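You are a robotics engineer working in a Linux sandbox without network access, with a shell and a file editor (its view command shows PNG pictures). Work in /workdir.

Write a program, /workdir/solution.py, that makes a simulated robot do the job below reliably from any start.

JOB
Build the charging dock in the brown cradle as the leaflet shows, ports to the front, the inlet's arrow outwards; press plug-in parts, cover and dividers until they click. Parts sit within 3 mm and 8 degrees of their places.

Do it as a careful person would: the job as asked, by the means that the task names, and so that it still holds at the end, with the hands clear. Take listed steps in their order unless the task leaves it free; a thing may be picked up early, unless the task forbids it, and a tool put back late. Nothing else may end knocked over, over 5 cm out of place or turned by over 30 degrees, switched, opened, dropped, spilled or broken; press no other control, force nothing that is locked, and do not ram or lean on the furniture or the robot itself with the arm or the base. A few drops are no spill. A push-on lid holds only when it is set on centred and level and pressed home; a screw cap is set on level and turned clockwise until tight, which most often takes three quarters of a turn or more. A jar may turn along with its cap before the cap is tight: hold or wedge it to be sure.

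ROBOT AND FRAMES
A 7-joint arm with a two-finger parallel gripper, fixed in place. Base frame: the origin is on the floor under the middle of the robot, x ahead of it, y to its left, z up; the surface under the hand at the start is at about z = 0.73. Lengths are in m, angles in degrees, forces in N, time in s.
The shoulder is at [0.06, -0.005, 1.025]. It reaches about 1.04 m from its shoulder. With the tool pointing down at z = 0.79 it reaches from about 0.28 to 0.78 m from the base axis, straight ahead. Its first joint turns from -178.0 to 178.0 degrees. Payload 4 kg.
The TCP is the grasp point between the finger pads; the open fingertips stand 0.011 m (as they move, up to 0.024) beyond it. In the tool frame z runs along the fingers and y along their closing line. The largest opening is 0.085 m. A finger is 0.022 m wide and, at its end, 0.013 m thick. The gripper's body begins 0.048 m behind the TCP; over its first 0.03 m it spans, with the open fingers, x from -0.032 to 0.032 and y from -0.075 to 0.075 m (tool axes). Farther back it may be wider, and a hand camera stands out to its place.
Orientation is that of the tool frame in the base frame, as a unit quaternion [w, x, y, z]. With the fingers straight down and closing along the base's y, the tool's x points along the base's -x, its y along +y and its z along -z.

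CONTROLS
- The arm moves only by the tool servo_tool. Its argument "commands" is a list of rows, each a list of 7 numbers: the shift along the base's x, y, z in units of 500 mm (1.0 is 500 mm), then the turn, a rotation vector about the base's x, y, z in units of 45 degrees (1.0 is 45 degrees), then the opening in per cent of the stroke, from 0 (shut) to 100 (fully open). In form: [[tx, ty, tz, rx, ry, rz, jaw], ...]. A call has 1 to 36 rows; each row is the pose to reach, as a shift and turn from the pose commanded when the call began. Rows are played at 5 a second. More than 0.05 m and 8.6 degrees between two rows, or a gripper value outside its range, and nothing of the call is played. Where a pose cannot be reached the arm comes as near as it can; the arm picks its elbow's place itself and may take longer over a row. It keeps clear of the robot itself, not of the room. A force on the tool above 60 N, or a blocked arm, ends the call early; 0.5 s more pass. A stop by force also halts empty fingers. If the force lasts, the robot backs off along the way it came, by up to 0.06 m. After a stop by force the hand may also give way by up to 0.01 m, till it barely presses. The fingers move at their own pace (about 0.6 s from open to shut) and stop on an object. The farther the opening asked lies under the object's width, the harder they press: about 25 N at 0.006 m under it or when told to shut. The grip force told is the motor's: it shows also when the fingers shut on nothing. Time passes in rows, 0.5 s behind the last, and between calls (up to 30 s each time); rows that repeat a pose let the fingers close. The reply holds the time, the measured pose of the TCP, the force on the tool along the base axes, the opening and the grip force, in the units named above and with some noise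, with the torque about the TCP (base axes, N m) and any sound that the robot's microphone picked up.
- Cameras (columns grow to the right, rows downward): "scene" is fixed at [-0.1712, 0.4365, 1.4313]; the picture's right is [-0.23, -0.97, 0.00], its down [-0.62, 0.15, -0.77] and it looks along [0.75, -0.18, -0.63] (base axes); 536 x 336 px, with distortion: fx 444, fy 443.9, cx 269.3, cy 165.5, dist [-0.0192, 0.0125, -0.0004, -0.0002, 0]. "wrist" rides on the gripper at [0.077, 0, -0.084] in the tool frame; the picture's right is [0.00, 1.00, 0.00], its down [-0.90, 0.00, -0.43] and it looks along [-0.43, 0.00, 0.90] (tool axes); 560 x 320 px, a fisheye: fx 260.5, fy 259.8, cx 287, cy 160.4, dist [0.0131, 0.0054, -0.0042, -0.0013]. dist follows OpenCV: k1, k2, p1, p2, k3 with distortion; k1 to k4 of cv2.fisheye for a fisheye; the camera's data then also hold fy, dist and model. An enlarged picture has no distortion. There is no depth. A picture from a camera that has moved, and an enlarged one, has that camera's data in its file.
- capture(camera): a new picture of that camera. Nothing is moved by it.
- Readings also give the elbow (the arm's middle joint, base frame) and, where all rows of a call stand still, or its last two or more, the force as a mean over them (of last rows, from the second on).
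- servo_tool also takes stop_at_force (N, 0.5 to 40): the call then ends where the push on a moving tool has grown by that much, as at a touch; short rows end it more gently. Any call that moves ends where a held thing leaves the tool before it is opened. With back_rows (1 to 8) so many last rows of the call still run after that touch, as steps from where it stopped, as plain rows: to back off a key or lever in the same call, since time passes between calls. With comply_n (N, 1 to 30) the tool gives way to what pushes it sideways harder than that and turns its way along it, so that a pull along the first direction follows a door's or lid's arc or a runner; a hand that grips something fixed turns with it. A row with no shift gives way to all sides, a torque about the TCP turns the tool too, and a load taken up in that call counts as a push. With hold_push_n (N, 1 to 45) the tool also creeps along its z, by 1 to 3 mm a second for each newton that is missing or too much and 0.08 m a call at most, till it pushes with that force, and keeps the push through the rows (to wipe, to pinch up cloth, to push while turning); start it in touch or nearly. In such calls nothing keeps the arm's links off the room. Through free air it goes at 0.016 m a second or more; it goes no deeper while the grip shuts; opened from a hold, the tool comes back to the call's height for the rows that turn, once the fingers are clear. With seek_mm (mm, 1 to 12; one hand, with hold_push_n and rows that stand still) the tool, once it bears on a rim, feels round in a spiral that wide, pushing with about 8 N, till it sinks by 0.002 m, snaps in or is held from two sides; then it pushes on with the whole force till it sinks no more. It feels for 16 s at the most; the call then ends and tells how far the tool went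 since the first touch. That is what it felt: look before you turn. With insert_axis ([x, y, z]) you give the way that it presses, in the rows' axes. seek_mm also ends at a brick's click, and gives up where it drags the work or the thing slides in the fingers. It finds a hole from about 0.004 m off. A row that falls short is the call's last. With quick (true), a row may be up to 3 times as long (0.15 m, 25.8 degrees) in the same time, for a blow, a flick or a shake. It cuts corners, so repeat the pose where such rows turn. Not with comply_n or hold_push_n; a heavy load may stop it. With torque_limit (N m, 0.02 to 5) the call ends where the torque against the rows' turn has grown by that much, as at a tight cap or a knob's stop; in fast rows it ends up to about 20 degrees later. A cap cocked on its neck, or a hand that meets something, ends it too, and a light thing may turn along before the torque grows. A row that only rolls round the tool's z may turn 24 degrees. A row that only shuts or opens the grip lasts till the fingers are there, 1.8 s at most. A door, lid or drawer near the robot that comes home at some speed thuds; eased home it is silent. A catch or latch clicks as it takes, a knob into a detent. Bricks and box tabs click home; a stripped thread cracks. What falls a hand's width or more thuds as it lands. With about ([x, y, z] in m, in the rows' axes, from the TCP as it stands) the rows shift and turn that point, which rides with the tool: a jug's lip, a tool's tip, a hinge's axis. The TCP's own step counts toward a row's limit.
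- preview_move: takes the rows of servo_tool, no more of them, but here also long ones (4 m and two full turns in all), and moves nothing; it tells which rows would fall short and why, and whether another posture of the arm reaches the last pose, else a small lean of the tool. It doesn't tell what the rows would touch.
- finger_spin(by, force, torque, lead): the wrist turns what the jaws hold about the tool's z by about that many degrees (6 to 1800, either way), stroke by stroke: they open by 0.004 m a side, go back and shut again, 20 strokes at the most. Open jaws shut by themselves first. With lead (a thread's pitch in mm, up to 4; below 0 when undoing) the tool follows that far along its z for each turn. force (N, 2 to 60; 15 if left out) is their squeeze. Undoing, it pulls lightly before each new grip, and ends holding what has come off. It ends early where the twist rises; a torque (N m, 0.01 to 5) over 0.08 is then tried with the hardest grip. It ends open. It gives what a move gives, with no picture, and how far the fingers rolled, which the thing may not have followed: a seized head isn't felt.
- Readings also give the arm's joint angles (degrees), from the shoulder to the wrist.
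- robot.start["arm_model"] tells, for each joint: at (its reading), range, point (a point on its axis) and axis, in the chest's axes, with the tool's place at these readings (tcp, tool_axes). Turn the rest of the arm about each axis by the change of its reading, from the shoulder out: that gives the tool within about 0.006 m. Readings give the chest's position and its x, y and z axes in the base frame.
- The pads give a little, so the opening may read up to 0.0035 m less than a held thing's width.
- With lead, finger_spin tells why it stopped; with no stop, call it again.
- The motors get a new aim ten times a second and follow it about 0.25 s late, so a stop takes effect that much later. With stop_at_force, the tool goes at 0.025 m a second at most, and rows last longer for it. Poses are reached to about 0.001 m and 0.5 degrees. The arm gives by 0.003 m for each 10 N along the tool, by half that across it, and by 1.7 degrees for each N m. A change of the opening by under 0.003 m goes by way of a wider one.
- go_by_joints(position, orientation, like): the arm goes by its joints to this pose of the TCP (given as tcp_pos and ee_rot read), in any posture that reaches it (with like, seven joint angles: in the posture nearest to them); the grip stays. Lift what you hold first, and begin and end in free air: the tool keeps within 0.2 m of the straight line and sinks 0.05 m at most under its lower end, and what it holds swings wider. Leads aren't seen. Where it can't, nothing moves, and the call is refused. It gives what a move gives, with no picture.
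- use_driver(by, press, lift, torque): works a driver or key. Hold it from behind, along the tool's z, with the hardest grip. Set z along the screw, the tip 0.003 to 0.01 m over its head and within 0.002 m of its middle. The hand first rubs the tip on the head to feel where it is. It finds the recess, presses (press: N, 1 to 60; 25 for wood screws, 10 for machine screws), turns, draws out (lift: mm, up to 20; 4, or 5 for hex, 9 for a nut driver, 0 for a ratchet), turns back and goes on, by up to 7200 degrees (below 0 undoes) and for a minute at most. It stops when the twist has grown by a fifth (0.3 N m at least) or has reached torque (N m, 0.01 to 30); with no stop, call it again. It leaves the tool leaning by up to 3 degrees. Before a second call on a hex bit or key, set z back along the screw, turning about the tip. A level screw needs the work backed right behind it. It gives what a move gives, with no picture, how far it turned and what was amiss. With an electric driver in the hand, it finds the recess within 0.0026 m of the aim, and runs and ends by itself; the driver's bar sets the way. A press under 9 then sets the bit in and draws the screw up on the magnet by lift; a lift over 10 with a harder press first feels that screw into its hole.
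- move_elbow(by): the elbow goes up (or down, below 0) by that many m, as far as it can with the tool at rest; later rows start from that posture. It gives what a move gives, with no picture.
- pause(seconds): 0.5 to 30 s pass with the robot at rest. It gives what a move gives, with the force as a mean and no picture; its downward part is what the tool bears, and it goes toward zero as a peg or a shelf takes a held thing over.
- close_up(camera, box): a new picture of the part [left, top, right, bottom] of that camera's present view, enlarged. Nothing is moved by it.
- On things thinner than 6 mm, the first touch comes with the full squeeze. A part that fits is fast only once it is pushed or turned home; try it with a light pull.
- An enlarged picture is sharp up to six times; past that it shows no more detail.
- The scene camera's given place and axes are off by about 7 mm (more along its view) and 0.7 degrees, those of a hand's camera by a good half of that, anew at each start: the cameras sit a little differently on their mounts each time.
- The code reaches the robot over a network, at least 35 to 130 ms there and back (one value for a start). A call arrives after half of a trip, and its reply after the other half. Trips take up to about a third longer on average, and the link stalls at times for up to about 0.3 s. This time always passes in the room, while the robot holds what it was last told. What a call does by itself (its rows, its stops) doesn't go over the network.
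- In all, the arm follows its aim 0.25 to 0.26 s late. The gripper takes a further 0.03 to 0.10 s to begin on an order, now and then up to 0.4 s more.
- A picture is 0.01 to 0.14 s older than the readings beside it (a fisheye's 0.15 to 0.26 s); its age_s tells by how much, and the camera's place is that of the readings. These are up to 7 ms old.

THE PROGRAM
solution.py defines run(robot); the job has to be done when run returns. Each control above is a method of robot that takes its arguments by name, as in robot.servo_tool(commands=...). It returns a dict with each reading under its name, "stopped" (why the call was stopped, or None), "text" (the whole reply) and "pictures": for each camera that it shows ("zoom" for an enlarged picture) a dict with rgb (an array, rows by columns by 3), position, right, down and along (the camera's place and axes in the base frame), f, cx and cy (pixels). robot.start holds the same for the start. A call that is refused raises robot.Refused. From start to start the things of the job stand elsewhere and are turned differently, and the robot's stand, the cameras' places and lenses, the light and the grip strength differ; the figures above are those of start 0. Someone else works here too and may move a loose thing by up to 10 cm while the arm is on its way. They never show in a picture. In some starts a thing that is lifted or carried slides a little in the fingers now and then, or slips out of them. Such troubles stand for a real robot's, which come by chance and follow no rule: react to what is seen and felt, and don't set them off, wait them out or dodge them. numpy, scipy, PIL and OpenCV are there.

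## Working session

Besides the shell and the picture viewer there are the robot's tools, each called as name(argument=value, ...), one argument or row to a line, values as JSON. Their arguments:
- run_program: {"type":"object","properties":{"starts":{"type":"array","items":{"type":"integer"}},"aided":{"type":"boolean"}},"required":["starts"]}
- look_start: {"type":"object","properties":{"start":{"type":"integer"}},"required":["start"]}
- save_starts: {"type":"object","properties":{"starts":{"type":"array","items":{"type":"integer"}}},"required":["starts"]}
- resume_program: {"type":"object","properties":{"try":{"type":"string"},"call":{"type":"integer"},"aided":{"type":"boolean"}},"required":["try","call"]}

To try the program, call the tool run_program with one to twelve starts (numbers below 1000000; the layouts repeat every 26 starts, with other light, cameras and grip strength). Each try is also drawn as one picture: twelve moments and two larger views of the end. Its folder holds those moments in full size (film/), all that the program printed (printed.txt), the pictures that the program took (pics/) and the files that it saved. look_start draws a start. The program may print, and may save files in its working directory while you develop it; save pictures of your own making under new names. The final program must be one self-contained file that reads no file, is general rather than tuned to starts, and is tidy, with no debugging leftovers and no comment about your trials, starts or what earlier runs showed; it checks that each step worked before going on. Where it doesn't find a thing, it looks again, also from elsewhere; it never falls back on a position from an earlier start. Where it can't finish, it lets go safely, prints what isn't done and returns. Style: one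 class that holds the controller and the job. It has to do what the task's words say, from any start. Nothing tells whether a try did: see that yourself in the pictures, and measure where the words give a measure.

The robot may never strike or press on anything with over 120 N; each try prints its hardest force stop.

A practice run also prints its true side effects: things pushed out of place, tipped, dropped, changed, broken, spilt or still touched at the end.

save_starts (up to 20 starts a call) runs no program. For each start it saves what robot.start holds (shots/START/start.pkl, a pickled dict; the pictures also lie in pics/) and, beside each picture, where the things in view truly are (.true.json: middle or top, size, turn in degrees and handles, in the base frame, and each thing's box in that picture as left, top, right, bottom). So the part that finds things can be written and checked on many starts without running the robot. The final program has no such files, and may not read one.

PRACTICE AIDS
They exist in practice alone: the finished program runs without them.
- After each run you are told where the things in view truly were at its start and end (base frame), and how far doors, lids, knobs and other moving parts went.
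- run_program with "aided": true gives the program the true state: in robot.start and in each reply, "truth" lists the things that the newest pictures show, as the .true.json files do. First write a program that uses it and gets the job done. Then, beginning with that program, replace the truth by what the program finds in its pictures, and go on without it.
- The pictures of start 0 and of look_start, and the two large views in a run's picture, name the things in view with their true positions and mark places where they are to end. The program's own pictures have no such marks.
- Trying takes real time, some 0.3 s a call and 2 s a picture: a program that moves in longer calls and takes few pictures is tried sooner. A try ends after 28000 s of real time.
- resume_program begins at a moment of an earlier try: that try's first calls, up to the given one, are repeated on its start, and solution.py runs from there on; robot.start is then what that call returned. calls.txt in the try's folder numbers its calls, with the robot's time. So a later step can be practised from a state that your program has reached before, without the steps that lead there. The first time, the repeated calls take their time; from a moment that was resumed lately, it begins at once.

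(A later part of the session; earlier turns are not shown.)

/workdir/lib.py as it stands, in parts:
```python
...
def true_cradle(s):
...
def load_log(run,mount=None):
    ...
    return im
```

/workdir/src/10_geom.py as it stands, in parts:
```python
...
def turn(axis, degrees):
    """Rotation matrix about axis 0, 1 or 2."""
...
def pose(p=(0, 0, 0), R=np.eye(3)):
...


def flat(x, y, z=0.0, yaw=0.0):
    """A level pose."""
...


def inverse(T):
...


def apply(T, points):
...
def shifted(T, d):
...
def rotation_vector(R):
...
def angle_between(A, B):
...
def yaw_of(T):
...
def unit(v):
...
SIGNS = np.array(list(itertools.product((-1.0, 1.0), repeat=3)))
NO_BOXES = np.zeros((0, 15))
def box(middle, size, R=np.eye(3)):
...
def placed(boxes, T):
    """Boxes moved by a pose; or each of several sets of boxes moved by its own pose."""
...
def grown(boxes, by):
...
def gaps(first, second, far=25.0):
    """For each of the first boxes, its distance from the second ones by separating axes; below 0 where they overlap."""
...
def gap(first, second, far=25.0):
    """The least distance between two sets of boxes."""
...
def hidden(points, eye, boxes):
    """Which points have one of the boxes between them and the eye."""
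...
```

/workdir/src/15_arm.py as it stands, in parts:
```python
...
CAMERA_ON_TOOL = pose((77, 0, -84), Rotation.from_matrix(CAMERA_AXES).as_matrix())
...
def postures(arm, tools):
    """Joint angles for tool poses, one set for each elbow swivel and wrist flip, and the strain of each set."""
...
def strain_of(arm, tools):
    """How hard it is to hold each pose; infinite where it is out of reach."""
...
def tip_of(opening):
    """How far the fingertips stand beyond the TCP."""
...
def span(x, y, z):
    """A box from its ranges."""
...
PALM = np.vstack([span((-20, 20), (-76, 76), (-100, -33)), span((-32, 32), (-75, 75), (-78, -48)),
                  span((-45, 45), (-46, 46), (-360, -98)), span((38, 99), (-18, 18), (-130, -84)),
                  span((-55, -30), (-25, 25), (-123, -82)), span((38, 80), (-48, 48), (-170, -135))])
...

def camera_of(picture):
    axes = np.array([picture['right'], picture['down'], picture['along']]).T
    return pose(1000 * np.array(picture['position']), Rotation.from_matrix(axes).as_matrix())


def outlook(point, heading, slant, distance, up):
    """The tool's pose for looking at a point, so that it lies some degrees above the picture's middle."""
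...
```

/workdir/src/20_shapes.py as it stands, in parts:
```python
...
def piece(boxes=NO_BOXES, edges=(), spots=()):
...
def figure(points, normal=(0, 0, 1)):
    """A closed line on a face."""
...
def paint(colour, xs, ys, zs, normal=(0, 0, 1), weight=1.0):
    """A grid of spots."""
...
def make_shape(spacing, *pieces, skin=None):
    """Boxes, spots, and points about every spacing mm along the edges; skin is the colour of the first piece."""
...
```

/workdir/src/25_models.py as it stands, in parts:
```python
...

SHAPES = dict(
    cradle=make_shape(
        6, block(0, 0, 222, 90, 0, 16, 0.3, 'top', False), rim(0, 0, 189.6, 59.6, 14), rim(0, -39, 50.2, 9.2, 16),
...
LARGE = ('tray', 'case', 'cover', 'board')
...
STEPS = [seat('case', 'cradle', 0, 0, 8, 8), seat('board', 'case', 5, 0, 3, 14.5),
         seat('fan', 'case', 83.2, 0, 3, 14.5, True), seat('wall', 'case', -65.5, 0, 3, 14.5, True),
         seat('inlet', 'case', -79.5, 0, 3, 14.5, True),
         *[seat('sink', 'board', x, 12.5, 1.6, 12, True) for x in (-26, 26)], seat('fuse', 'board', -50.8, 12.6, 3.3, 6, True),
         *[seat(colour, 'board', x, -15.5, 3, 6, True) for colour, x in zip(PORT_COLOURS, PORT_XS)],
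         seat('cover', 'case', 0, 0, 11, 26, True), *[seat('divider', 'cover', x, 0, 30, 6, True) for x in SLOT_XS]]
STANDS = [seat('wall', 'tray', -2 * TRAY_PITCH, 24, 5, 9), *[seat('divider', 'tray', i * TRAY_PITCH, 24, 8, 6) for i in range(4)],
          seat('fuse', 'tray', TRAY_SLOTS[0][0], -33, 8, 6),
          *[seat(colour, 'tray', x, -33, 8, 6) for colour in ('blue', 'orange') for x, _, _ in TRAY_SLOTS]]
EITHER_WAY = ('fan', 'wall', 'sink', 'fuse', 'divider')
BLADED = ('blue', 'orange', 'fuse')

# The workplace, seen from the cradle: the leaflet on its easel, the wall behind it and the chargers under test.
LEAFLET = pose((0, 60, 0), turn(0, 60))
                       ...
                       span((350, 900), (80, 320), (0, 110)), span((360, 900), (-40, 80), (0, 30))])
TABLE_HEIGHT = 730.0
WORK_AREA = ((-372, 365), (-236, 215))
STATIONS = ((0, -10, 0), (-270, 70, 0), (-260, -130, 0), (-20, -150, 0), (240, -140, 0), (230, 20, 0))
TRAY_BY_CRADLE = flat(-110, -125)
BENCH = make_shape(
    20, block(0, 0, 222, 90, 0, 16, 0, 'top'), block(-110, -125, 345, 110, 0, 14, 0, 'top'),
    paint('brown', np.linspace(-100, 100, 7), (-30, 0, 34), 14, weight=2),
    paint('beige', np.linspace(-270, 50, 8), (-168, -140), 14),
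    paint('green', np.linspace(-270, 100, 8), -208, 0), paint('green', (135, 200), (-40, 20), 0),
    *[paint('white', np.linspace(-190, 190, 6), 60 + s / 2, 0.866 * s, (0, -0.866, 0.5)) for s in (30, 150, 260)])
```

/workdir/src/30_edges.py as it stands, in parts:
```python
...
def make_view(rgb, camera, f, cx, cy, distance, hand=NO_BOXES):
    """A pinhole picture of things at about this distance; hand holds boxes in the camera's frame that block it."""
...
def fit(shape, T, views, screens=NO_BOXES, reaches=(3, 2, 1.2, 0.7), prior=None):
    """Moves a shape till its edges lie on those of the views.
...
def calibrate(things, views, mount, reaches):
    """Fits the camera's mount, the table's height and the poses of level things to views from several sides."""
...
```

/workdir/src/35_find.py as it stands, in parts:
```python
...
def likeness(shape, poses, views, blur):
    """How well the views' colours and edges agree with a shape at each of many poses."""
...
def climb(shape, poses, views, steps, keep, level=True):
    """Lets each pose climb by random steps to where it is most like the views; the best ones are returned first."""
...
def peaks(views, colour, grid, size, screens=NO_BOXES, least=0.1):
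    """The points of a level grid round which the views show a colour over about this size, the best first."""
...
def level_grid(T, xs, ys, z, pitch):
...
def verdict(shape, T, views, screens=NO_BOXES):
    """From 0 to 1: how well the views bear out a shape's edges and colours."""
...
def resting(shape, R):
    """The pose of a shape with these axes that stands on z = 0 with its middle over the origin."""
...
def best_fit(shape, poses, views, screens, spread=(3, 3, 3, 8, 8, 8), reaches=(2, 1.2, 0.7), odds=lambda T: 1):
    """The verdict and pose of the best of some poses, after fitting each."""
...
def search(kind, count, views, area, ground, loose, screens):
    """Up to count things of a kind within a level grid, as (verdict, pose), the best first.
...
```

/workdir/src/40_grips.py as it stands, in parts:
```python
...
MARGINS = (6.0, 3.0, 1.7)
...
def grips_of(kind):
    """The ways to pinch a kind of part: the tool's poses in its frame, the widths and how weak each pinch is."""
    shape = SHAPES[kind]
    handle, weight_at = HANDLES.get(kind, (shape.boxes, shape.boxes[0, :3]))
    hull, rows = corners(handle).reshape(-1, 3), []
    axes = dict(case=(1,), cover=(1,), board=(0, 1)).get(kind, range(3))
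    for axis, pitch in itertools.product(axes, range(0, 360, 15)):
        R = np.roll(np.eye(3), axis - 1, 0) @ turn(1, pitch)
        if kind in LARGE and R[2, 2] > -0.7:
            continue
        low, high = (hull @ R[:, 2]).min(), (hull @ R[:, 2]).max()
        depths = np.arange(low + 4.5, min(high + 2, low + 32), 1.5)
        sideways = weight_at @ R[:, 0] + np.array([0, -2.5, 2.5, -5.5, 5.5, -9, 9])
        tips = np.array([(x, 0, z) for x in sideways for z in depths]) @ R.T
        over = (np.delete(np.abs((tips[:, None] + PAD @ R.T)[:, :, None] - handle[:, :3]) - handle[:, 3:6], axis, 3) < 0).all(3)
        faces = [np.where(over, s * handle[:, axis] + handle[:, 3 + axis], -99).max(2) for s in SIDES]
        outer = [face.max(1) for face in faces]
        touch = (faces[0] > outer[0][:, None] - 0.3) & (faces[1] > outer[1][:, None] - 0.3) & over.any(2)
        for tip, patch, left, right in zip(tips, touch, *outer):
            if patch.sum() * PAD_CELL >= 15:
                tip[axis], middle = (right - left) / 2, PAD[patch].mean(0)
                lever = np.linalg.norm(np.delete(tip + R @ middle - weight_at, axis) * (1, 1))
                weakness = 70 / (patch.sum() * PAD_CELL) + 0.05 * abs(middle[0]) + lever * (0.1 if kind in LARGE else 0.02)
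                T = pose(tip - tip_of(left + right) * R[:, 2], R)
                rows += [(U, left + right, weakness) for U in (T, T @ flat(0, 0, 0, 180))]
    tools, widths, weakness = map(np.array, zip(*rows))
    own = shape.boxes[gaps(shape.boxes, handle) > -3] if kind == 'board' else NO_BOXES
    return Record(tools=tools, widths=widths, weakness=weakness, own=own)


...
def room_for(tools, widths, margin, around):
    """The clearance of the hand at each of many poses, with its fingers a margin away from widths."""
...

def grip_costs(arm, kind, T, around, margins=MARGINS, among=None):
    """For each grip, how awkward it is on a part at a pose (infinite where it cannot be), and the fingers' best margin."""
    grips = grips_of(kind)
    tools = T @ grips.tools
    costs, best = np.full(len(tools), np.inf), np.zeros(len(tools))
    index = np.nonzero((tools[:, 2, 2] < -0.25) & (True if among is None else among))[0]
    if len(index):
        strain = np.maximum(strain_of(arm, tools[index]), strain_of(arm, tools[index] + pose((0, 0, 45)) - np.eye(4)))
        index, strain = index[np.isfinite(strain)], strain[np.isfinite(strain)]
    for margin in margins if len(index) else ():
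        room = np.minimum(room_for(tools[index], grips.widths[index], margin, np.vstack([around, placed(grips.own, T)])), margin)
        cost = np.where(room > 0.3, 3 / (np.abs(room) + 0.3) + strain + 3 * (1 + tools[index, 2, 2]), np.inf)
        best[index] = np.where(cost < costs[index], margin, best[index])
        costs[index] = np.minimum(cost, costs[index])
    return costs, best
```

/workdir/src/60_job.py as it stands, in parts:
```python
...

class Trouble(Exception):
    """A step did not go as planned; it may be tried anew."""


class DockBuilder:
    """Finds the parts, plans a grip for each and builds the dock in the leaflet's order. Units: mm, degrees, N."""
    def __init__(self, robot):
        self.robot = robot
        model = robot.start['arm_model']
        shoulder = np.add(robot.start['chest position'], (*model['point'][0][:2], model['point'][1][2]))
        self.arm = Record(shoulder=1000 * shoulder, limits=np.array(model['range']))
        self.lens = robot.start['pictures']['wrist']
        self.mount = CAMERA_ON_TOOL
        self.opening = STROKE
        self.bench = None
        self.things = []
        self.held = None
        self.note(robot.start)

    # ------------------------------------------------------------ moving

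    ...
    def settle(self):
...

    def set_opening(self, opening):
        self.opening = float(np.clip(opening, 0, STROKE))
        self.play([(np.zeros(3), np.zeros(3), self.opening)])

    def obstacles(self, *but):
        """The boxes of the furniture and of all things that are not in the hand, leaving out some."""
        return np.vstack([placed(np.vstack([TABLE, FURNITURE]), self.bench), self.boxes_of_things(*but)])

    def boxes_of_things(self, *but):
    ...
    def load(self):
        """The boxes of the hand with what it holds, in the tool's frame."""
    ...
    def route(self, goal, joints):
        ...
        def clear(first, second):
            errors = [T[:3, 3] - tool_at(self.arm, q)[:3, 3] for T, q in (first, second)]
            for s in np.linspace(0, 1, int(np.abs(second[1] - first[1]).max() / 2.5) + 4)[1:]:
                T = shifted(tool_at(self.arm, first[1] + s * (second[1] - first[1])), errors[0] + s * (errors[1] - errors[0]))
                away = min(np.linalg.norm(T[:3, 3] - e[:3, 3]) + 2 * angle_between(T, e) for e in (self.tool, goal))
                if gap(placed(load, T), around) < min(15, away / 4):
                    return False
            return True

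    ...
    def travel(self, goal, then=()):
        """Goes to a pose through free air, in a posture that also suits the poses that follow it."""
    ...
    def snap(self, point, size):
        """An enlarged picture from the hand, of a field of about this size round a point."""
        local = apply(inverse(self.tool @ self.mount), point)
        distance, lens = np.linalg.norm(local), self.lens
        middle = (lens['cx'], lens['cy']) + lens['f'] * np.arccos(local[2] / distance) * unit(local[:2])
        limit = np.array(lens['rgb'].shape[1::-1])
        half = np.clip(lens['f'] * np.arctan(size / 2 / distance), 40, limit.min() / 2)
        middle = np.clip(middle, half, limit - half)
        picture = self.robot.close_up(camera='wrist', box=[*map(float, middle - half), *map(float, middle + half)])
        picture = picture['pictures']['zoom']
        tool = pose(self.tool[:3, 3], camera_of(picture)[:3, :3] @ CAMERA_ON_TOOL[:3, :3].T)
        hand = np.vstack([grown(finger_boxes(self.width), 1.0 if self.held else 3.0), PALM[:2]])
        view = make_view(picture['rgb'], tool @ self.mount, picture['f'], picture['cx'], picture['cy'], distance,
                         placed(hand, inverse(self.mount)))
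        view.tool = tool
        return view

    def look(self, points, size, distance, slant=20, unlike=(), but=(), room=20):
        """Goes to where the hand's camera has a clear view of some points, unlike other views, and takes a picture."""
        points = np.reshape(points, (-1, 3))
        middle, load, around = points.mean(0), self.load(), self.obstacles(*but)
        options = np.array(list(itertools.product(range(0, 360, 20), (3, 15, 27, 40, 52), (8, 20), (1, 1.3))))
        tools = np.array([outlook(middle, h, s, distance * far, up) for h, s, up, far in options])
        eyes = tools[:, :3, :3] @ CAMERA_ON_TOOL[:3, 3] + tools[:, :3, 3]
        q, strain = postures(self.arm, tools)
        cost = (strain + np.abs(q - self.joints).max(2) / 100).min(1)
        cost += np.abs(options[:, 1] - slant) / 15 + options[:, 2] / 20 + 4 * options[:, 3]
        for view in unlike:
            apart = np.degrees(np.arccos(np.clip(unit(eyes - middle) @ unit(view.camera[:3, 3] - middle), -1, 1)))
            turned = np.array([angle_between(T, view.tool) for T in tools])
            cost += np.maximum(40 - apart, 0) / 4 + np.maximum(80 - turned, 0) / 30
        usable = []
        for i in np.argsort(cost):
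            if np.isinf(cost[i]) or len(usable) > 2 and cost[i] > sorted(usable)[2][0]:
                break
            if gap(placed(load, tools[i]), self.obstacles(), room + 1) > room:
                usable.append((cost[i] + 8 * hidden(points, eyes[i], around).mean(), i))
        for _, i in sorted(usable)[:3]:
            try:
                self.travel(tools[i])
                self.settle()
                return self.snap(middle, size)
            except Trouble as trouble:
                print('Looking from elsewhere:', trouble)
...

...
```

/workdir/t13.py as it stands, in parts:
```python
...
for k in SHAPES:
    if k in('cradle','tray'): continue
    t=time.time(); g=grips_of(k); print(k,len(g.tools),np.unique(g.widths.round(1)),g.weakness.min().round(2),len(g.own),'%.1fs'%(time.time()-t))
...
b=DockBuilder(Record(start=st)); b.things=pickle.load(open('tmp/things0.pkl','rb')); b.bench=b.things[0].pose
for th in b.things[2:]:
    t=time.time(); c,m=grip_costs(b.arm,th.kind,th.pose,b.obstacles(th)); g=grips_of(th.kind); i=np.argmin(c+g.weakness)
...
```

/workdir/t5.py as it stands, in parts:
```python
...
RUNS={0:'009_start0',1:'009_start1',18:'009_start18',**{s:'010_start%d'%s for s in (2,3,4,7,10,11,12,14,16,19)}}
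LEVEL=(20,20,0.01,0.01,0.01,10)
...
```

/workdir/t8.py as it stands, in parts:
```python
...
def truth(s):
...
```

View /workdir/tmp/a.png

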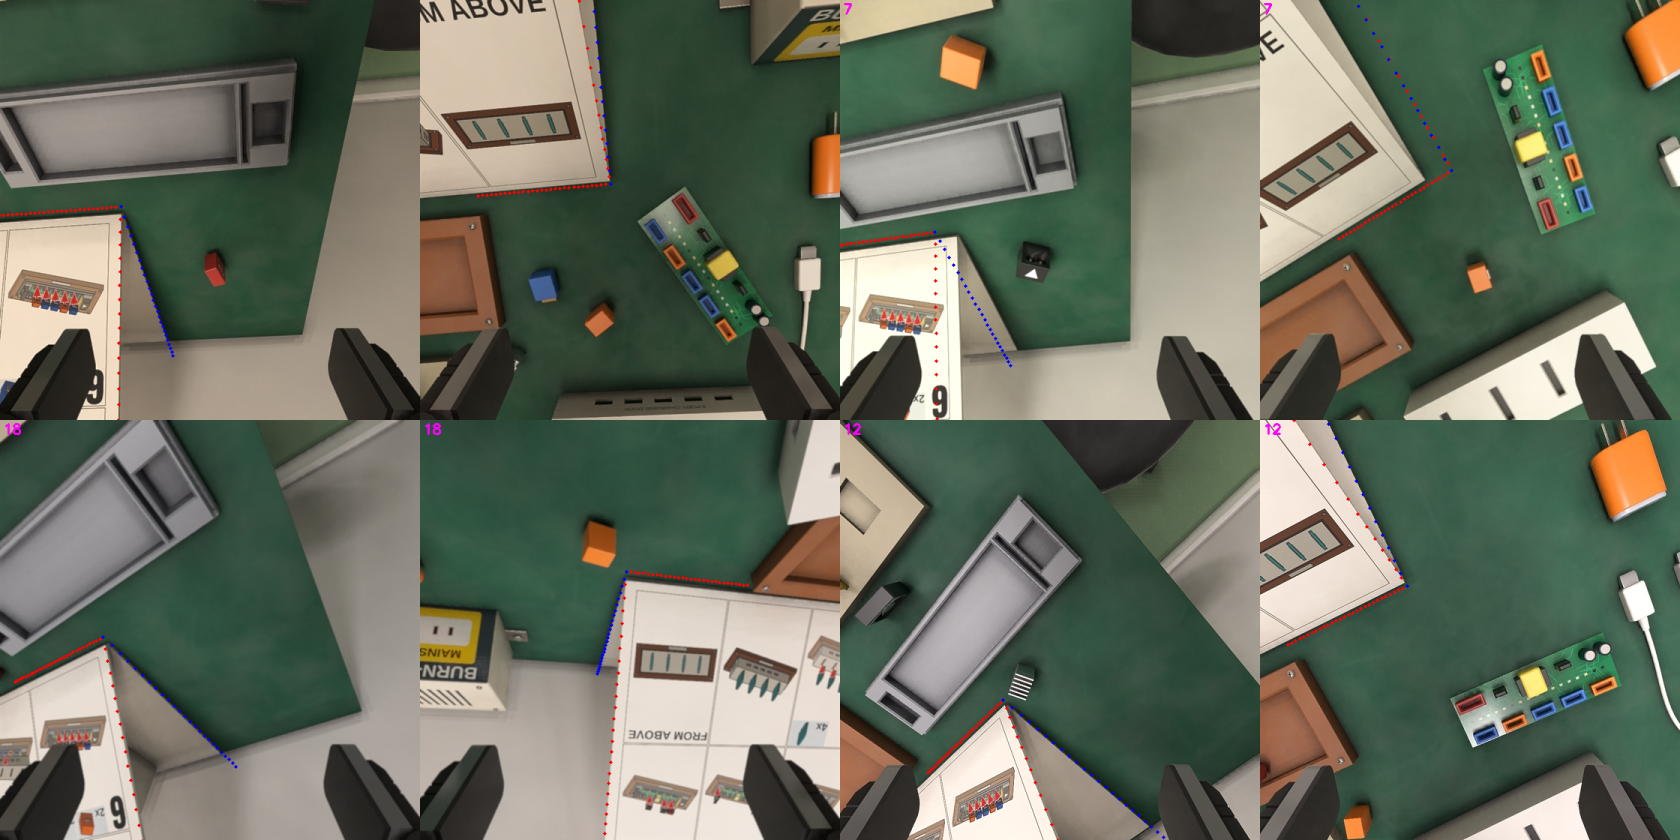

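```bash
cd /workdir && python3 - <<'E'
s=open('src/25_models.py').read()
a=s.index("# The workplace, seen"); b=s.index("TABLE_HEIGHT")
s=s[:a]+'''# The workplace, seen from the cradle: the table, the room's wall and the chargers under test.
TABLE = span((-700, 900), (-260, 330), (-40, 0))
FURNITURE = np.vstack([span((-700, 900), (270, 400), (0, 900)), span((345, 900), (90, 320), (0, 110)),
                       span((360, 900), (-40, 90), (0, 30))])
'''+s[b:]
s=s.replace("TRAY_BY_CRADLE = flat(-110, -125)","BY_CRADLE = dict(cradle=np.eye(4), tray=flat(-110, -125), leaflet=flat(0, 62))")
s=s.replace("WORK_AREA = ((-372, 365), (-236, 215))","WORK_AREA = ((-390, 365), (-248, 215))")
s=s.replace("SHAPES = dict(\n","""SLOPE = pose(R=turn(0, 60))
SHEET = apply(SLOPE, [(-210, 2, 0), (210, 2, 0), (210, 297, 0), (-210, 297, 0)])

SHAPES = dict(
    leaflet=make_shape(
        8, figure(SHEET, SLOPE[:3, 2]), piece(placed(span((-210, 210), (0, 297), (-250, 0)), SLOPE)),
        *[paint('white', (-203, 203), s / 2, 0.866 * s, SLOPE[:3, 2]) for s in (8, 40, 80, 120)],
        paint('green', (-222, 222), (0, 20), 0), paint('green', (-200, -160, 160, 200), -8, 0)),
""")
open('src/25_models.py','w').write(s)

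s=open('src/15_arm.py').read()
a=s.index("PALM = "); b=s.index("def camera_of")
s=s[:a]+'''WRIST = np.vstack([span((-32, 32), (-40, 40), (-100, -48)), span((-45, 45), (-46, 46), (-360, -98)),
                   span((38, 99), (-18, 18), (-130, -84)), span((-55, -30), (-25, 25), (-123, -82)),
                   span((38, 80), (-48, 48), (-170, -135))])


def finger_boxes(opening, shut_to=None):
    """The room that the fingers and their links take while they go from one opening to a smaller one."""
    shut_to = opening if shut_to is None else shut_to
    a, b, tip, back = shut_to / 2, opening / 2, max(tip_of(shut_to), tip_of(opening)), tip_of(opening)
    links = span((-20, 20), (-63 - 0.3 * b, 63 + 0.3 * b), (-100, -42))
    return np.vstack([span((-wide, wide), (side * a, side * outer), depth) for side in (-1, 1)
                      for wide, outer, depth in ((11, b + 8, (tip - 6, tip)), (11, b + 13.5, (back - 38, tip - 5)),
                                                 (20, b + 33, (back - 50, tip - 37)),
                                                 (20, 50 + 0.6 * b, (-48, tip - 46)))] + [links])


def hand_boxes(opening, shut_to=None):
    return np.vstack([finger_boxes(opening, shut_to), WRIST])


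'''+s[b:]
open('src/15_arm.py','w').write(s)

s=open('src/40_grips.py').read()
s=s.replace("min(high + 2, low + 32), 1.5)","min(high + 2, low + 26), 1.75)").replace("[0, -2.5, 2.5, -5.5, 5.5, -9, 9]","[0, -3, 3, -7, 7] + [-12, 12] * (kind == 'board')")
a=s.index("def grip_costs")
s=s[:a]+'''def grip_costs(arm, kind, T, around, among=True):
    """For each grip, how awkward it is on a part at a pose (infinite where it cannot be), and the fingers' best margin."""
    grips = grips_of(kind)
    tools, around = T @ grips.tools, np.vstack([around, placed(grips.own, T)])
    costs, best = np.full(len(tools), np.inf), np.zeros(len(tools))
    index = np.nonzero((tools[:, 2, 2] < -0.2) & among)[0]
    raised = tools[index] + flat(0, 0, 45) - np.eye(4)
    strain = np.maximum(strain_of(arm, tools[index]), strain_of(arm, raised)) + 3 * (1 + tools[index, 2, 2])
    open_yet = np.isfinite(strain)
    for margin in MARGINS:
        index, strain = index[open_yet], strain[open_yet]
        if not len(index):
            break
        room = np.minimum(room_for(tools[index], grips.widths[index], margin, around), margin)
        cost = np.where(room > 0.3, 3 / (np.abs(room) + 0.3) + strain, np.inf)
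        best[index] = np.where(cost < costs[index], margin, best[index])
        costs[index] = np.minimum(cost, costs[index])
        open_yet = (room < 0.6 * margin) & (room > 1 - margin)
    return costs, best
'''
open('src/40_grips.py','w').write(s)
s=open('src/60_job.py').read()
s=s.replace("hand = np.vstack([grown(finger_boxes(self.width), 1.0 if self.held else 3.0), PALM[:2]])","hand = grown(finger_boxes(self.width), 1.0 if self.held else 3.0)")
open('src/60_job.py','w').write(s)
E
cat > t14.py <<'E'
from t8 import *
cal=pickle.load(open('tmp/calib.pkl','rb')); sh=SHAPES['leaflet']
for s in RUNS:
    d=load_log(RUNS[s],cal[s][0]); B=cal[s][1][0].pose; V=d.views[:12]
    T=climb(sh,[B@BY_CRADLE['leaflet']]*3,V,(12,6,3),1)[0]; sc,T=best_fit(sh,[T],V,NO_BOXES,LEVEL,(4,2,1.2)); U=inverse(B)@T
    T2=fit(sh,T,V,reaches=(3,2,1.2))
    print(s,'%.2f'%sc,U[:3,3],'%.1f'%yaw_of(U),(inverse(B)@T2)[:3,3],rotation_vector((inverse(B)@T2)[:3,:3]))
    th=pickle.load(open('tmp/things%d.pkl'%s,'rb')); th=[t for t in th if t.kind!='leaflet']+[Record(kind='leaflet',pose=T)]
    for t in th: t.shape=SHAPES[t.kind]
    pickle.dump(th,open('tmp/things%d.pkl'%s,'wb'))
E
python3 t14.py; head -9 t13.py > t; mv t t13.py; sed -i "s/in('cradle','tray')/in('cradle','tray','leaflet')/; s/b.things\[2:\]/b.things[2:-1]/" t13.py; python3 t13.py
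```

```text
0 0.70 [-0.18 63.51  0.43] 1.1 [-0.34 63.85  0.33] [0.45 0.11 1.14]
1 0.77 [-0.5  61.46  3.19] 0.1 [-0.16 61.5   4.09] [-0.42 -0.03  0.17]
18 0.75 [ 0.47 61.12  2.84] -0.1 [ 0.25 61.1   3.91] [-0.23 -0.05  0.02]
2 0.75 [-1.01 61.1  -0.23] 0.1 [-0.94 61.53 -1.25] [1.45 0.17 0.08]
3 0.73 [16.98 64.64  0.67] 0.9 [14.93 64.36  3.69] [ 0.07 -0.04  0.85]
4 0.84 [ 0.31 61.38  2.56] -0.2 [ 0.06 61.2   3.56] [-0.12 -0.09 -0.15]
7 0.73 [-18.3   62.39   2.45] 0.3 [-20.38  61.57   3.91] [ 0.88 -0.28  0.38]
10 0.77 [ 0.87 61.86  2.27] -0.1 [ 0.47 61.67  2.97] [0.13 0.17 0.01]
11 0.74 [ 0.54 62.06  0.54] 0.0 [ 0.2  62.15  0.58] [ 1.02 -0.06  0.04]
12 0.80 [ 0.11 60.17  0.77] 0.1 [ 0.08 60.9  -0.38] [1.16 0.06 0.07]
14 0.80 [ 0.07 61.76  2.27] 0.0 [-0.   61.34  3.72] [-0.21 -0.01 -0.02]
16 0.79 [-5.08 62.18  2.53] -0.6 [-4.58 61.54  3.87] [ 0.59 -0.02 -0.83]
19 0.75 [ 0.08 61.89  1.98] 0.1 [-0.39 61.72  3.12] [0.27 0.13 0.06]
case 690 [53.4 58. ] 0.35 0 0.1s
board 1948 [14.  16.  20.5 23.7] 0.7 10 0.3s
cover 826 [58.] 0.16 0 0.1s
blue 7580 [ 2.4 12.  14.  16.  18.  20.  26. ] 0.24 0 0.8s
orange 7524 [ 2.4 12.  14.  16.  18.  20.  26. ] 0.24 0 1.1s
fuse 7760 [ 3. 11. 16. 19. 22. 25.] 0.16 0 1.0s
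sink 8456 [14. 18. 26.] 0.17 0 0.7s
inlet 9216 [18.6 24.  25.6] 0.14 0 0.7s
fan 8576 [10. 30.] 0.16 0 0.5s
wall 7544 [ 3.  33.5 46. ] 0.2 0 0.4s
divider 7398 [ 5.  30.  46.  47.5 53.5] 0.32 0 0.6s
wall 1193 0.50 0.32 6.0 3.0 [ 0. -0. 15.] [ 0. -0. -1.] 0.7s
divider 1423 0.48 0.34 6.0 5.0 [ 0. -0. 28.] [ 0. -0. -1.] 0.6s
divider 1268 0.48 0.34 6.0 5.0 [ 0. -0. 28.] [ 0. -0. -1.] 0.7s
divider 1376 0.48 0.34 6.0 5.0 [ 0. -0. 28.] [ 0. -0. -1.] 0.6s
divider 1527 0.48 0.34 6.0 5.0 [ 0. -0. 28.] [ 0. -0. -1.] 0.5s
cover 598 0.48 0.16 6.0 58.0 [ 0.    0.   12.25] [ 0.  0. -1.] 0.1s
case 500 0.73 0.56 6.0 58.0 [0.   0.   4.25] [ 0.  0. -1.] 0.2s
board 72 2.62 1.71 1.7 20.5 [-3.96 11.   12.15] [-0.5   0.   -0.87] 0.3s
blue 313 0.64 0.45 6.0 18.0 [ 0.   -2.08 15.44] [ 0.   -0.97 -0.26] 0.5s
blue 214 0.72 1.32 6.0 18.0 [ 0.    1.35 21.04] [ 0.   -0.26 -0.97] 0.6s
blue 457 0.49 0.57 6.0 18.0 [ 0. -1. 16.] [ 0. -1.  0.] 0.5s
orange 802 0.48 0.27 6.0 18.0 [ 0.   -0.    5.75] [ 0. -0. -1.] 0.4s
orange 1655 0.49 0.29 6.0 18.0 [ 0.  -0.   7.5] [ 0. -0. -1.] 0.6s
fuse 0 inf 0.93 0.0 22.0 [ 0.  -1.  15.5] [0. 1. 0.] 0.2s
inlet 1356 0.48 0.24 6.0 18.6 [ 0.  -0.   7.1] [ 0. -0. -1.] 0.6s
fan 836 0.48 0.36 6.0 10.0 [ 0.  0. 15.] [ 0. -0. -1.] 0.5s
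sink 1276 0.48 0.29 6.0 14.0 [0.  0.  7.5] [ 0.  0. -1.] 0.6s
sink 1020 0.48 0.25 6.0 14.0 [0.   0.   5.75] [ 0.  0. -1.] 0.6s
```

```bash
cd /workdir && python3 - <<'E'
s=open('src/25_models.py').read()
s=s.replace("SLOPE = pose(R=turn(0, 60))","SLOPE = pose((0, 0, 2), turn(0, 60))").replace("s / 2, 0.866 * s, SLOPE","s / 2, 2 + 0.866 * s, SLOPE").replace("leaflet=flat(0, 62)","leaflet=flat(0, 60.5)")
s=s.replace("EITHER_WAY =","COUNTS = dict(cover=1, case=1, board=1, blue=3, orange=2, fuse=1, inlet=1, fan=1, sink=2, wall=1, divider=4)\nEITHER_WAY =")
open('src/25_models.py','w').write(s)

s=open('src/60_job.py').read()
a=s.index("    def look(")
s=s[:a]
s=s.replace("if gap(placed(load, T), around) < min(15, away / 4):","if gap(placed(load, T), around, 45) < min(12 + sweep / 4, 40, away / 4):")
s=s.replace("""            for s in np.linspace(0, 1, int(np.abs(second[1] - first[1]).max() / 2.5) + 4)[1:]:""","""            sweep = np.abs(second[1] - first[1]).max()
            for s in np.linspace(0, 1, int(sweep / 3) + 4)[1:]:""")
s=s.replace("""        self.held = None
""","""        self.held = None
        self.unseen = NO_BOXES
        self.sounds = ''
""",1)
s=s.replace("return np.vstack([placed(np.vstack([TABLE, FURNITURE]), self.bench), self.boxes_of_things(*but)])","return np.vstack([placed(np.vstack([TABLE, FURNITURE]), self.bench), self.unseen, self.boxes_of_things(*but)])")
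s=s.replace("""    def set_opening(""","""    def align(self, goal):
        \"\"\"Closes in on a near pose in free air.\"\"\"
        for _ in range(3):
            if np.linalg.norm(goal[:3, 3] - self.tool[:3, 3]) < 0.2 and angle_between(goal, self.tool) < 0.2:
                break
            self.move(goal, 30)

    def set_opening(""")
s+='''    def look(self, points, size, distance, slant=20, unlike=(), but=(), room=20, across=None):
        """Goes to where the hand's camera has a clear view of some points, unlike other views, and takes a picture.

        across is a direction that the view should have, either way round.
        """
        points = np.reshape(points, (-1, 3))
        middle, load, around = points.mean(0), self.load(), self.obstacles(*but)
        options = np.array(list(itertools.product(range(0, 360, 20), (3, 15, 27, 40, 52), (8, 20), (1, 1.3))))
        tools = np.array([outlook(middle, h, s, distance * far, up) for h, s, up, far in options])
        eyes = tools[:, :3, :3] @ CAMERA_ON_TOOL[:3, 3] + tools[:, :3, 3]
        q, strain = postures(self.arm, tools)
        cost = (strain + np.abs(q - self.joints).max(2) / 100).min(1)
        cost += np.abs(options[:, 1] - slant) / 15 + options[:, 2] / 20 + 4 * options[:, 3]
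        if across is not None:
            cost += 15 * np.maximum(0.6 - np.abs(unit(eyes - middle) @ across), 0)
        for view in unlike:
            apart = np.degrees(np.arccos(np.clip(unit(eyes - middle) @ unit(view.camera[:3, 3] - middle), -1, 1)))
            turned = np.array([angle_between(T, view.tool) for T in tools])
            cost += np.maximum(40 - apart, 0) / 4 + np.maximum(80 - turned, 0) / (30 if size > 200 else 100)
        usable = []
        for i in np.argsort(cost):
            if np.isinf(cost[i]) or len(usable) > 2 and cost[i] > sorted(usable)[2][0]:
                break
            if gap(placed(load, tools[i]), self.obstacles(), room + 1) > room:
                usable.append((cost[i] + 8 * hidden(points, eyes[i], around).mean(), i))
        for _, i in sorted(usable)[:3]:
            try:
                self.travel(tools[i])
                self.settle()
                return self.snap(middle, size)
            except Trouble as trouble:
                print('Looking from elsewhere:', trouble)
        raise Trouble('there is no place to look from')

    def find_bench(self):
        """The cradle's rough pose, from the fixed camera."""
        rows, columns = self.robot.start['pictures']['scene']['rgb'].shape[:2]
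        picture = self.robot.close_up(camera='scene', box=[0, 0, columns, rows])['pictures']['zoom']
        views = [make_view(picture['rgb'], camera_of(picture), picture['f'], picture['cx'], picture['cy'], 1000)]
        seeds = peaks(views, 'brown', level_grid(np.eye(4), (-900, 1000), (-1000, 1000), TABLE_HEIGHT + 12, 8), 70)
        starts = [flat(x, y, TABLE_HEIGHT, yaw) for x, y, _ in seeds[:5] for yaw in range(0, 360, 20)]
        best = climb(BENCH, starts, views, (30, 15, 8, 4), 1) if starts else None
        return best[0] if starts and likeness(BENCH, best, views, 3)[0] > 0.85 else None

    def survey(self):
        """Pictures of the whole work area, each part of it from two sides."""
        middles = apply(self.bench, STATIONS)
        first = [self.look(m + (0, 0, 10), 280, 260, slant=10, room=40) for m in middles]
        return first + [self.look(m + (0, 0, 10), 280, 260, slant=33, unlike=[v], room=40)
                        for m, v in zip(middles[::-1], first[::-1])]

    # ------------------------------------------------------------ knowing where things are

    def add(self, kind, T):
        self.things.append(Record(kind=kind, shape=SHAPES[kind], pose=T, seat=None))
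        return self.things[-1]

    def all_of(self, *kinds):
        return [thing for thing in self.things if thing.kind in kinds]

    def one(self, kind):
        return self.all_of(kind)[0]

    def seek(self, kind, count, views, area, *but):
        """Up to count things of a kind in views of an area, apart from the known ones."""
        bases = [t for t in self.things if t.pose is not None and (t.kind in ('cradle', 'tray') or t.seat)]
        ground = np.vstack([placed(TABLE, self.bench)] + [placed(t.shape.boxes, t.pose) for t in bases
                                                          if not any(t is o for o in but)])
        return search(kind, count, views, area, ground, self.boxes_of_things(*bases, *but), self.obstacles(*but)[1:])

    def take_stock(self):
        """Finds the workplace, calibrates the hand's camera on it and finds all the parts."""
        self.bench = self.find_bench()
        if self.bench is None:
            raise Trouble('the cradle was not found')
        cradle, tray, leaflet = (self.add(kind, self.bench @ T) for kind, T in BY_CRADLE.items())
        self.unseen = placed(span(*WORK_AREA, (0, 65)), self.bench)
        views = self.survey()
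        views.append(self.look(apply(tray.pose, (0, 20, 14)), 240, 250, slant=52, room=25))
        for thing in (cradle, tray, leaflet):
            thing.pose = climb(thing.shape, [thing.pose] * 3, views, (20, 10, 5, 2.5), 1)[0]
        self.mount = calibrate([cradle, tray], views, self.mount, (8, 6, 4, 3, 2, 1.2, 0.8))
        self.bench, self.unseen = cradle.pose, NO_BOXES
        leaflet.pose = best_fit(leaflet.shape, [leaflet.pose], views, NO_BOXES, LEVEL, (4, 2, 1.2))[1]
        for stand in STANDS[:5]:
            score, T = best_fit(SHAPES[stand.kind], [tray.pose @ stand.pose], views, self.boxes_of_things(), (1, 1, 0.5, 2, 3, 2))
            if score > 0.35:
                self.add(stand.kind, T)
        for kind, count in COUNTS.items():
            missing = count - len(self.all_of(kind))
            for score, T in self.seek(kind, missing, views, level_grid(self.bench, *WORK_AREA, 0, 3)) if missing else ():
                self.add(kind, T).doubtful = score < 0.68
            for view in views:
                view.layers.clear()

    def inspect(self, thing):
        """Looks closely at a loose thing, till its pose is sure; returns the pictures."""
        shape, views = thing.shape, []
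        size, distance = (1.25 * shape.size[0], 240) if thing.kind in LARGE else (60 + shape.size.max(), 180)
        sided = thing.kind in ('cover', 'blue', 'orange')
        for slant in (15, 38, 38, 27):
            points = apply(thing.pose, shape.middle + 0.45 * shape.size * SIGNS)
            across = thing.pose[:3, 1] if sided and views else None
            views.append(self.look(points, size, distance, slant, views, [thing], across=across))
            if len(views) < 2:
                continue
            area = level_grid(flat(*points.mean(0)[:2], self.bench[2, 3]), *[(-size / 3, size / 3)] * 2, 0, 2)
            found = self.seek(thing.kind, 1, views, area, thing)
            screens = self.obstacles(thing)[1:]
            score, T = max(found + [best_fit(shape, [thing.pose], views, screens, odds=lambda T: 0.97)], key=lambda f: f[0])
            if score < 0.5 and len(views) > 2:
                break
            if score > 0.5:
                thing.pose, lead = T, score - verdict(shape, T @ flat(0, 0, 0, 180), views, screens)
                print('   inspect', thing.kind, '%.2f lead %.2f' % (score, lead))
                if score > 0.75 - 0.03 * len(views) and (lead > 0.03 or not sided):
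                    return views
        raise Trouble(f'the {thing.kind} is not where it was')

    # ------------------------------------------------------------ planning

    def places_for(self, seats, kind, turned):
        """The seats of a kind that are free, as places; with turned, each of them either way round."""
        places = []
        for seat, yaw in itertools.product([s for s in seats if s.kind == kind], (0, 180) if turned else (0,)):
            host = self.one(seat.host)
            places.append(Record(host=host, seat=seat, local=seat.pose @ flat(0, 0, 0, yaw)))
            places[-1].pose = host.pose @ places[-1].local
        return places

    def free_stands(self, thing):
        """Slots of the tray in which a thing can be stood, the roomiest first."""
        places, others = self.places_for(STANDS, thing.kind, True), self.boxes_of_things(thing, self.one('tray'))
        room = [gap(placed(thing.shape.boxes, p.pose), others, 22) for p in places]
        return [places[i] for i in np.argsort(np.negative(room), kind='stable') if room[i] > 8][:8]

    def free_spots(self, thing):
        """Places on the bare table where a thing can be laid, in several attitudes."""
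        shape, others = thing.shape, self.obstacles(thing)[1:]
        nearest = max(FACES_DOWN, key=lambda R: R[2] @ thing.pose[2, :3])
        attitudes = [nearest] if thing.kind in LARGE else [nearest, FACES_DOWN[thing.kind in BLADED]]
        if thing.kind in BLADED:
            attitudes = [R for R in attitudes if R[2, 2] < 0.5]
        grid = level_grid(self.bench, (-335, 320), (-205, 150), 0, 10).reshape(-1, 3)
        awkward = np.abs(np.linalg.norm((grid - self.arm.shoulder)[:, :2], axis=1) - 540) / 60
        places = []
        for R, yaw in itertools.product(np.unique(attitudes, axis=0), range(0, 360, 45)):
            T = flat(0, 0, 0, yaw) @ resting(shape, R)
            boxes = placed(box(shape.middle, shape.size), T) + np.pad(grid, ((0, 0), (0, 12)))
            room = gaps(boxes, others, 50)
            best = np.argmax(room / 6 - awkward)
            if room[best] > 10:
                places.append(Record(host=None, seat=None, pose=shifted(T, grid[best])))
        return places

    def plan(self, thing, goals):
        """The first move on the best way of bringing a thing to one of some places; without any, of putting it aside."""
        grips, around = grips_of(thing.kind), self.obstacles(thing)

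        def rate(place, among=True):
            place.costs, place.margins = grip_costs(self.arm, thing.kind, place.pose, around, among)
            if place.seat:
                place.costs += 6 * (1 + (place.pose @ grips.tools)[:, 2, 2]) * place.seat.clicks
            return place

        def best_move(starts, places):
            moves = [Record(cost=np.inf)]
            for start, place in itertools.product(starts, places):
                costs = start.costs + grips.weakness + place.costs + place.rest
                moves.append(Record(cost=costs.min(), start=start, place=place, grip=costs.argmin()))
            return min(moves, key=lambda move: move.cost)

        def ways_on(places, onward):
            for place in places:
                rate(place)
                aside = REGRIP * (place.host is None and abs(place.pose[2, 2]) < 0.9)
                place.rest = REGRIP + (best_move([place], onward).cost if goals else aside)
            return places

        starts = [rate(Record(pose=thing.pose, seat=None))]
        if (starts[0].costs + grips.weakness).min() > 6 and thing.kind not in LARGE:
            middle = pose(thing.shape.middle)
            for axis, degrees in itertools.product(range(3), (-22, -11, 11, 22)):
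                start = rate(Record(pose=thing.pose @ middle @ pose(R=turn(axis, degrees)) @ inverse(middle), seat=None))
                start.costs += np.where(start.margins > abs(degrees) / 4, 2 + abs(degrees) / 4, np.inf)
                starts.append(start)
        for goal in goals:
            rate(goal).rest = 0
        places, move = list(goals), best_move(starts, goals)
        for more, enough in ((self.free_stands, 2 * REGRIP), (self.free_spots, 3.5 * REGRIP)):
            if move.cost > enough and np.isfinite(min(start.costs.min() for start in starts)):
                places += ways_on(more(thing), list(places))
                move = best_move(starts, places)
        return move if np.isfinite(move.cost) else None
'''
s=s.replace("class Trouble(","REGRIP = 5.0\n\n\nclass Trouble(")
open('src/60_job.py','w').write(s)
E
cat > sim.py <<'E'
from t8 import *
def world(s):
    st=pickle.load(open(f'shots/{s}/start.pkl','rb')); b=DockBuilder(Record(start=st))
    if os.path.exists(f'tmp/things{s}.pkl'):
        th=pickle.load(open(f'tmp/things{s}.pkl','rb')); base={t.kind:t.pose for t in th if t.kind in BY_CRADLE}
    else: base={k:true_cradle(s)@T for k,T in BY_CRADLE.items()}; th=[]
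    b.bench=base['cradle']
    for k in BY_CRADLE: b.add(k,base[k])
    for x in STANDS[:5]: b.add(x.kind,base['tray']@x.pose)
    for x in truth(s):
        if x['kind'] in('wall','divider'): continue
        sh=SHAPES[x['kind']]; c=np.array(x['centre'])*1000; T=pose(c,turn(2,x['yaw'])@turn(0,x['tilt']))@pose(-sh.middle)
        for t in th:
            if t.kind==x['kind'] and np.linalg.norm(apply(t.pose,sh.middle)-c)<1.5 and x['tilt']>2: T=t.pose
        b.add(x['kind'],T)
    return b
def do(b,th,goals,o):
    for n in range(4):
        t0=time.time(); m=b.plan(th,goals)
        if m is None: o.append('%s:NONE@%s'%(th.kind,apply(inverse(b.bench),th.pose[:3,3]).round())); th.pose=goals[0].pose if goals else None; return
        g=grips_of(th.kind); i=m.grip; final=any(m.place is x for x in goals)
        tl=lambda T:np.degrees(np.arccos(-(T@g.tools[i])[2,2]))
        c=m.start.costs[i]+g.weakness[i]+m.place.costs[i]
        if not final or c>5 or m.start.pose is not th.pose: o.append('%s>%s(%.0f%s w%.0f %.1f t%.0f/%.0f m%.0f/%.0f %.0fs)'%(th.kind,m.place.seat.host if m.place.seat else 'table',c,'' if m.start.pose is th.pose else ' SKEW',g.widths[i],g.weakness[i],tl(m.start.pose),tl(m.place.pose),m.start.margins[i],m.place.margins[i],time.time()-t0))
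        th.pose=m.place.pose
        if final or not goals: return
    o.append('LOOP')
if __name__=='__main__':
  for s in map(int,sys.argv[1:]):
    b=world(s); o=[]
    for step in STEPS:
        goals=b.places_for([step],step.kind,step.kind in EITHER_WAY)
        if step.kind=='case':
            for t in b.things[3:]:
                if t.kind!='case' and gap(placed(t.shape.boxes,t.pose),placed(box((0,0,20),(200,70,30)),b.bench))<0: do(b,t,[],o)
        c=[t for t in b.all_of(step.kind) if not t.seat]
        if not c: continue
        do(b,c[0],goals,o); c[0].seat=step
    print(s,' '.join(o),flush=True)
E
export OMP_NUM_THREADS=1 OPENBLAS_NUM_THREADS=1; (timeout 550 python3 sim.py 0 1 > tmp/o1.txt 2>&1 &  timeout 550 python3 sim.py 5 12 > tmp/o2.txt 2>&1; wait); cat tmp/o1.txt tmp/o2.txt
```

```text
0 fan>table(1 w10 0.4 t0/0 m6/6 7s) board>case(9 w24 4.5 t15/15 m3/3 1s) fuse>board(7 SKEW w11 0.7 t19/15 m6/6 5s) blue>board(8 w14 3.1 t27/15 m2/3 2s) blue>table(2 w18 0.6 t1/0 m6/6 10s) blue>tray(5 w18 1.1 t60/30 m6/6 7s) blue>table(2 w18 0.6 t12/0 m6/6 10s) blue>tray(5 w18 1.1 t60/30 m6/6 6s)
1 orange>tray(1 w18 0.5 t1/0 m6/6 6s) board>case(7 w24 5.3 t0/0 m6/3 1s) inlet>table(2 w19 0.3 t15/15 m6/6 6s) blue>board(6 w14 3.1 t22/15 m6/3 2s) blue:NONE@[-252.  153.    8.]
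5 blue>tray(11 w18 3.3 t30/60 m6/6 8s) board>case(7 w24 5.3 t0/0 m6/6 2s) blue>tray(11 w18 3.4 t30/60 m2/6 11s) blue>table(6 w20 2.1 t15/15 m2/6 11s) blue>tray(5 w18 1.1 t30/60 m6/6 6s)
12 fuse>tray(1 w11 0.3 t0/0 m6/6 2s) board>case(10 w24 4.4 t30/30 m3/3 1s) blue>tray(5 w18 0.8 t3/75 m6/6 6s) orange>tray(5 w18 1.1 t17/60 m6/6 6s) blue>tray(4 w18 1.1 t49/30 m6/6 6s) blue>tray(5 w18 0.8 t3/75 m6/6 6s)
```

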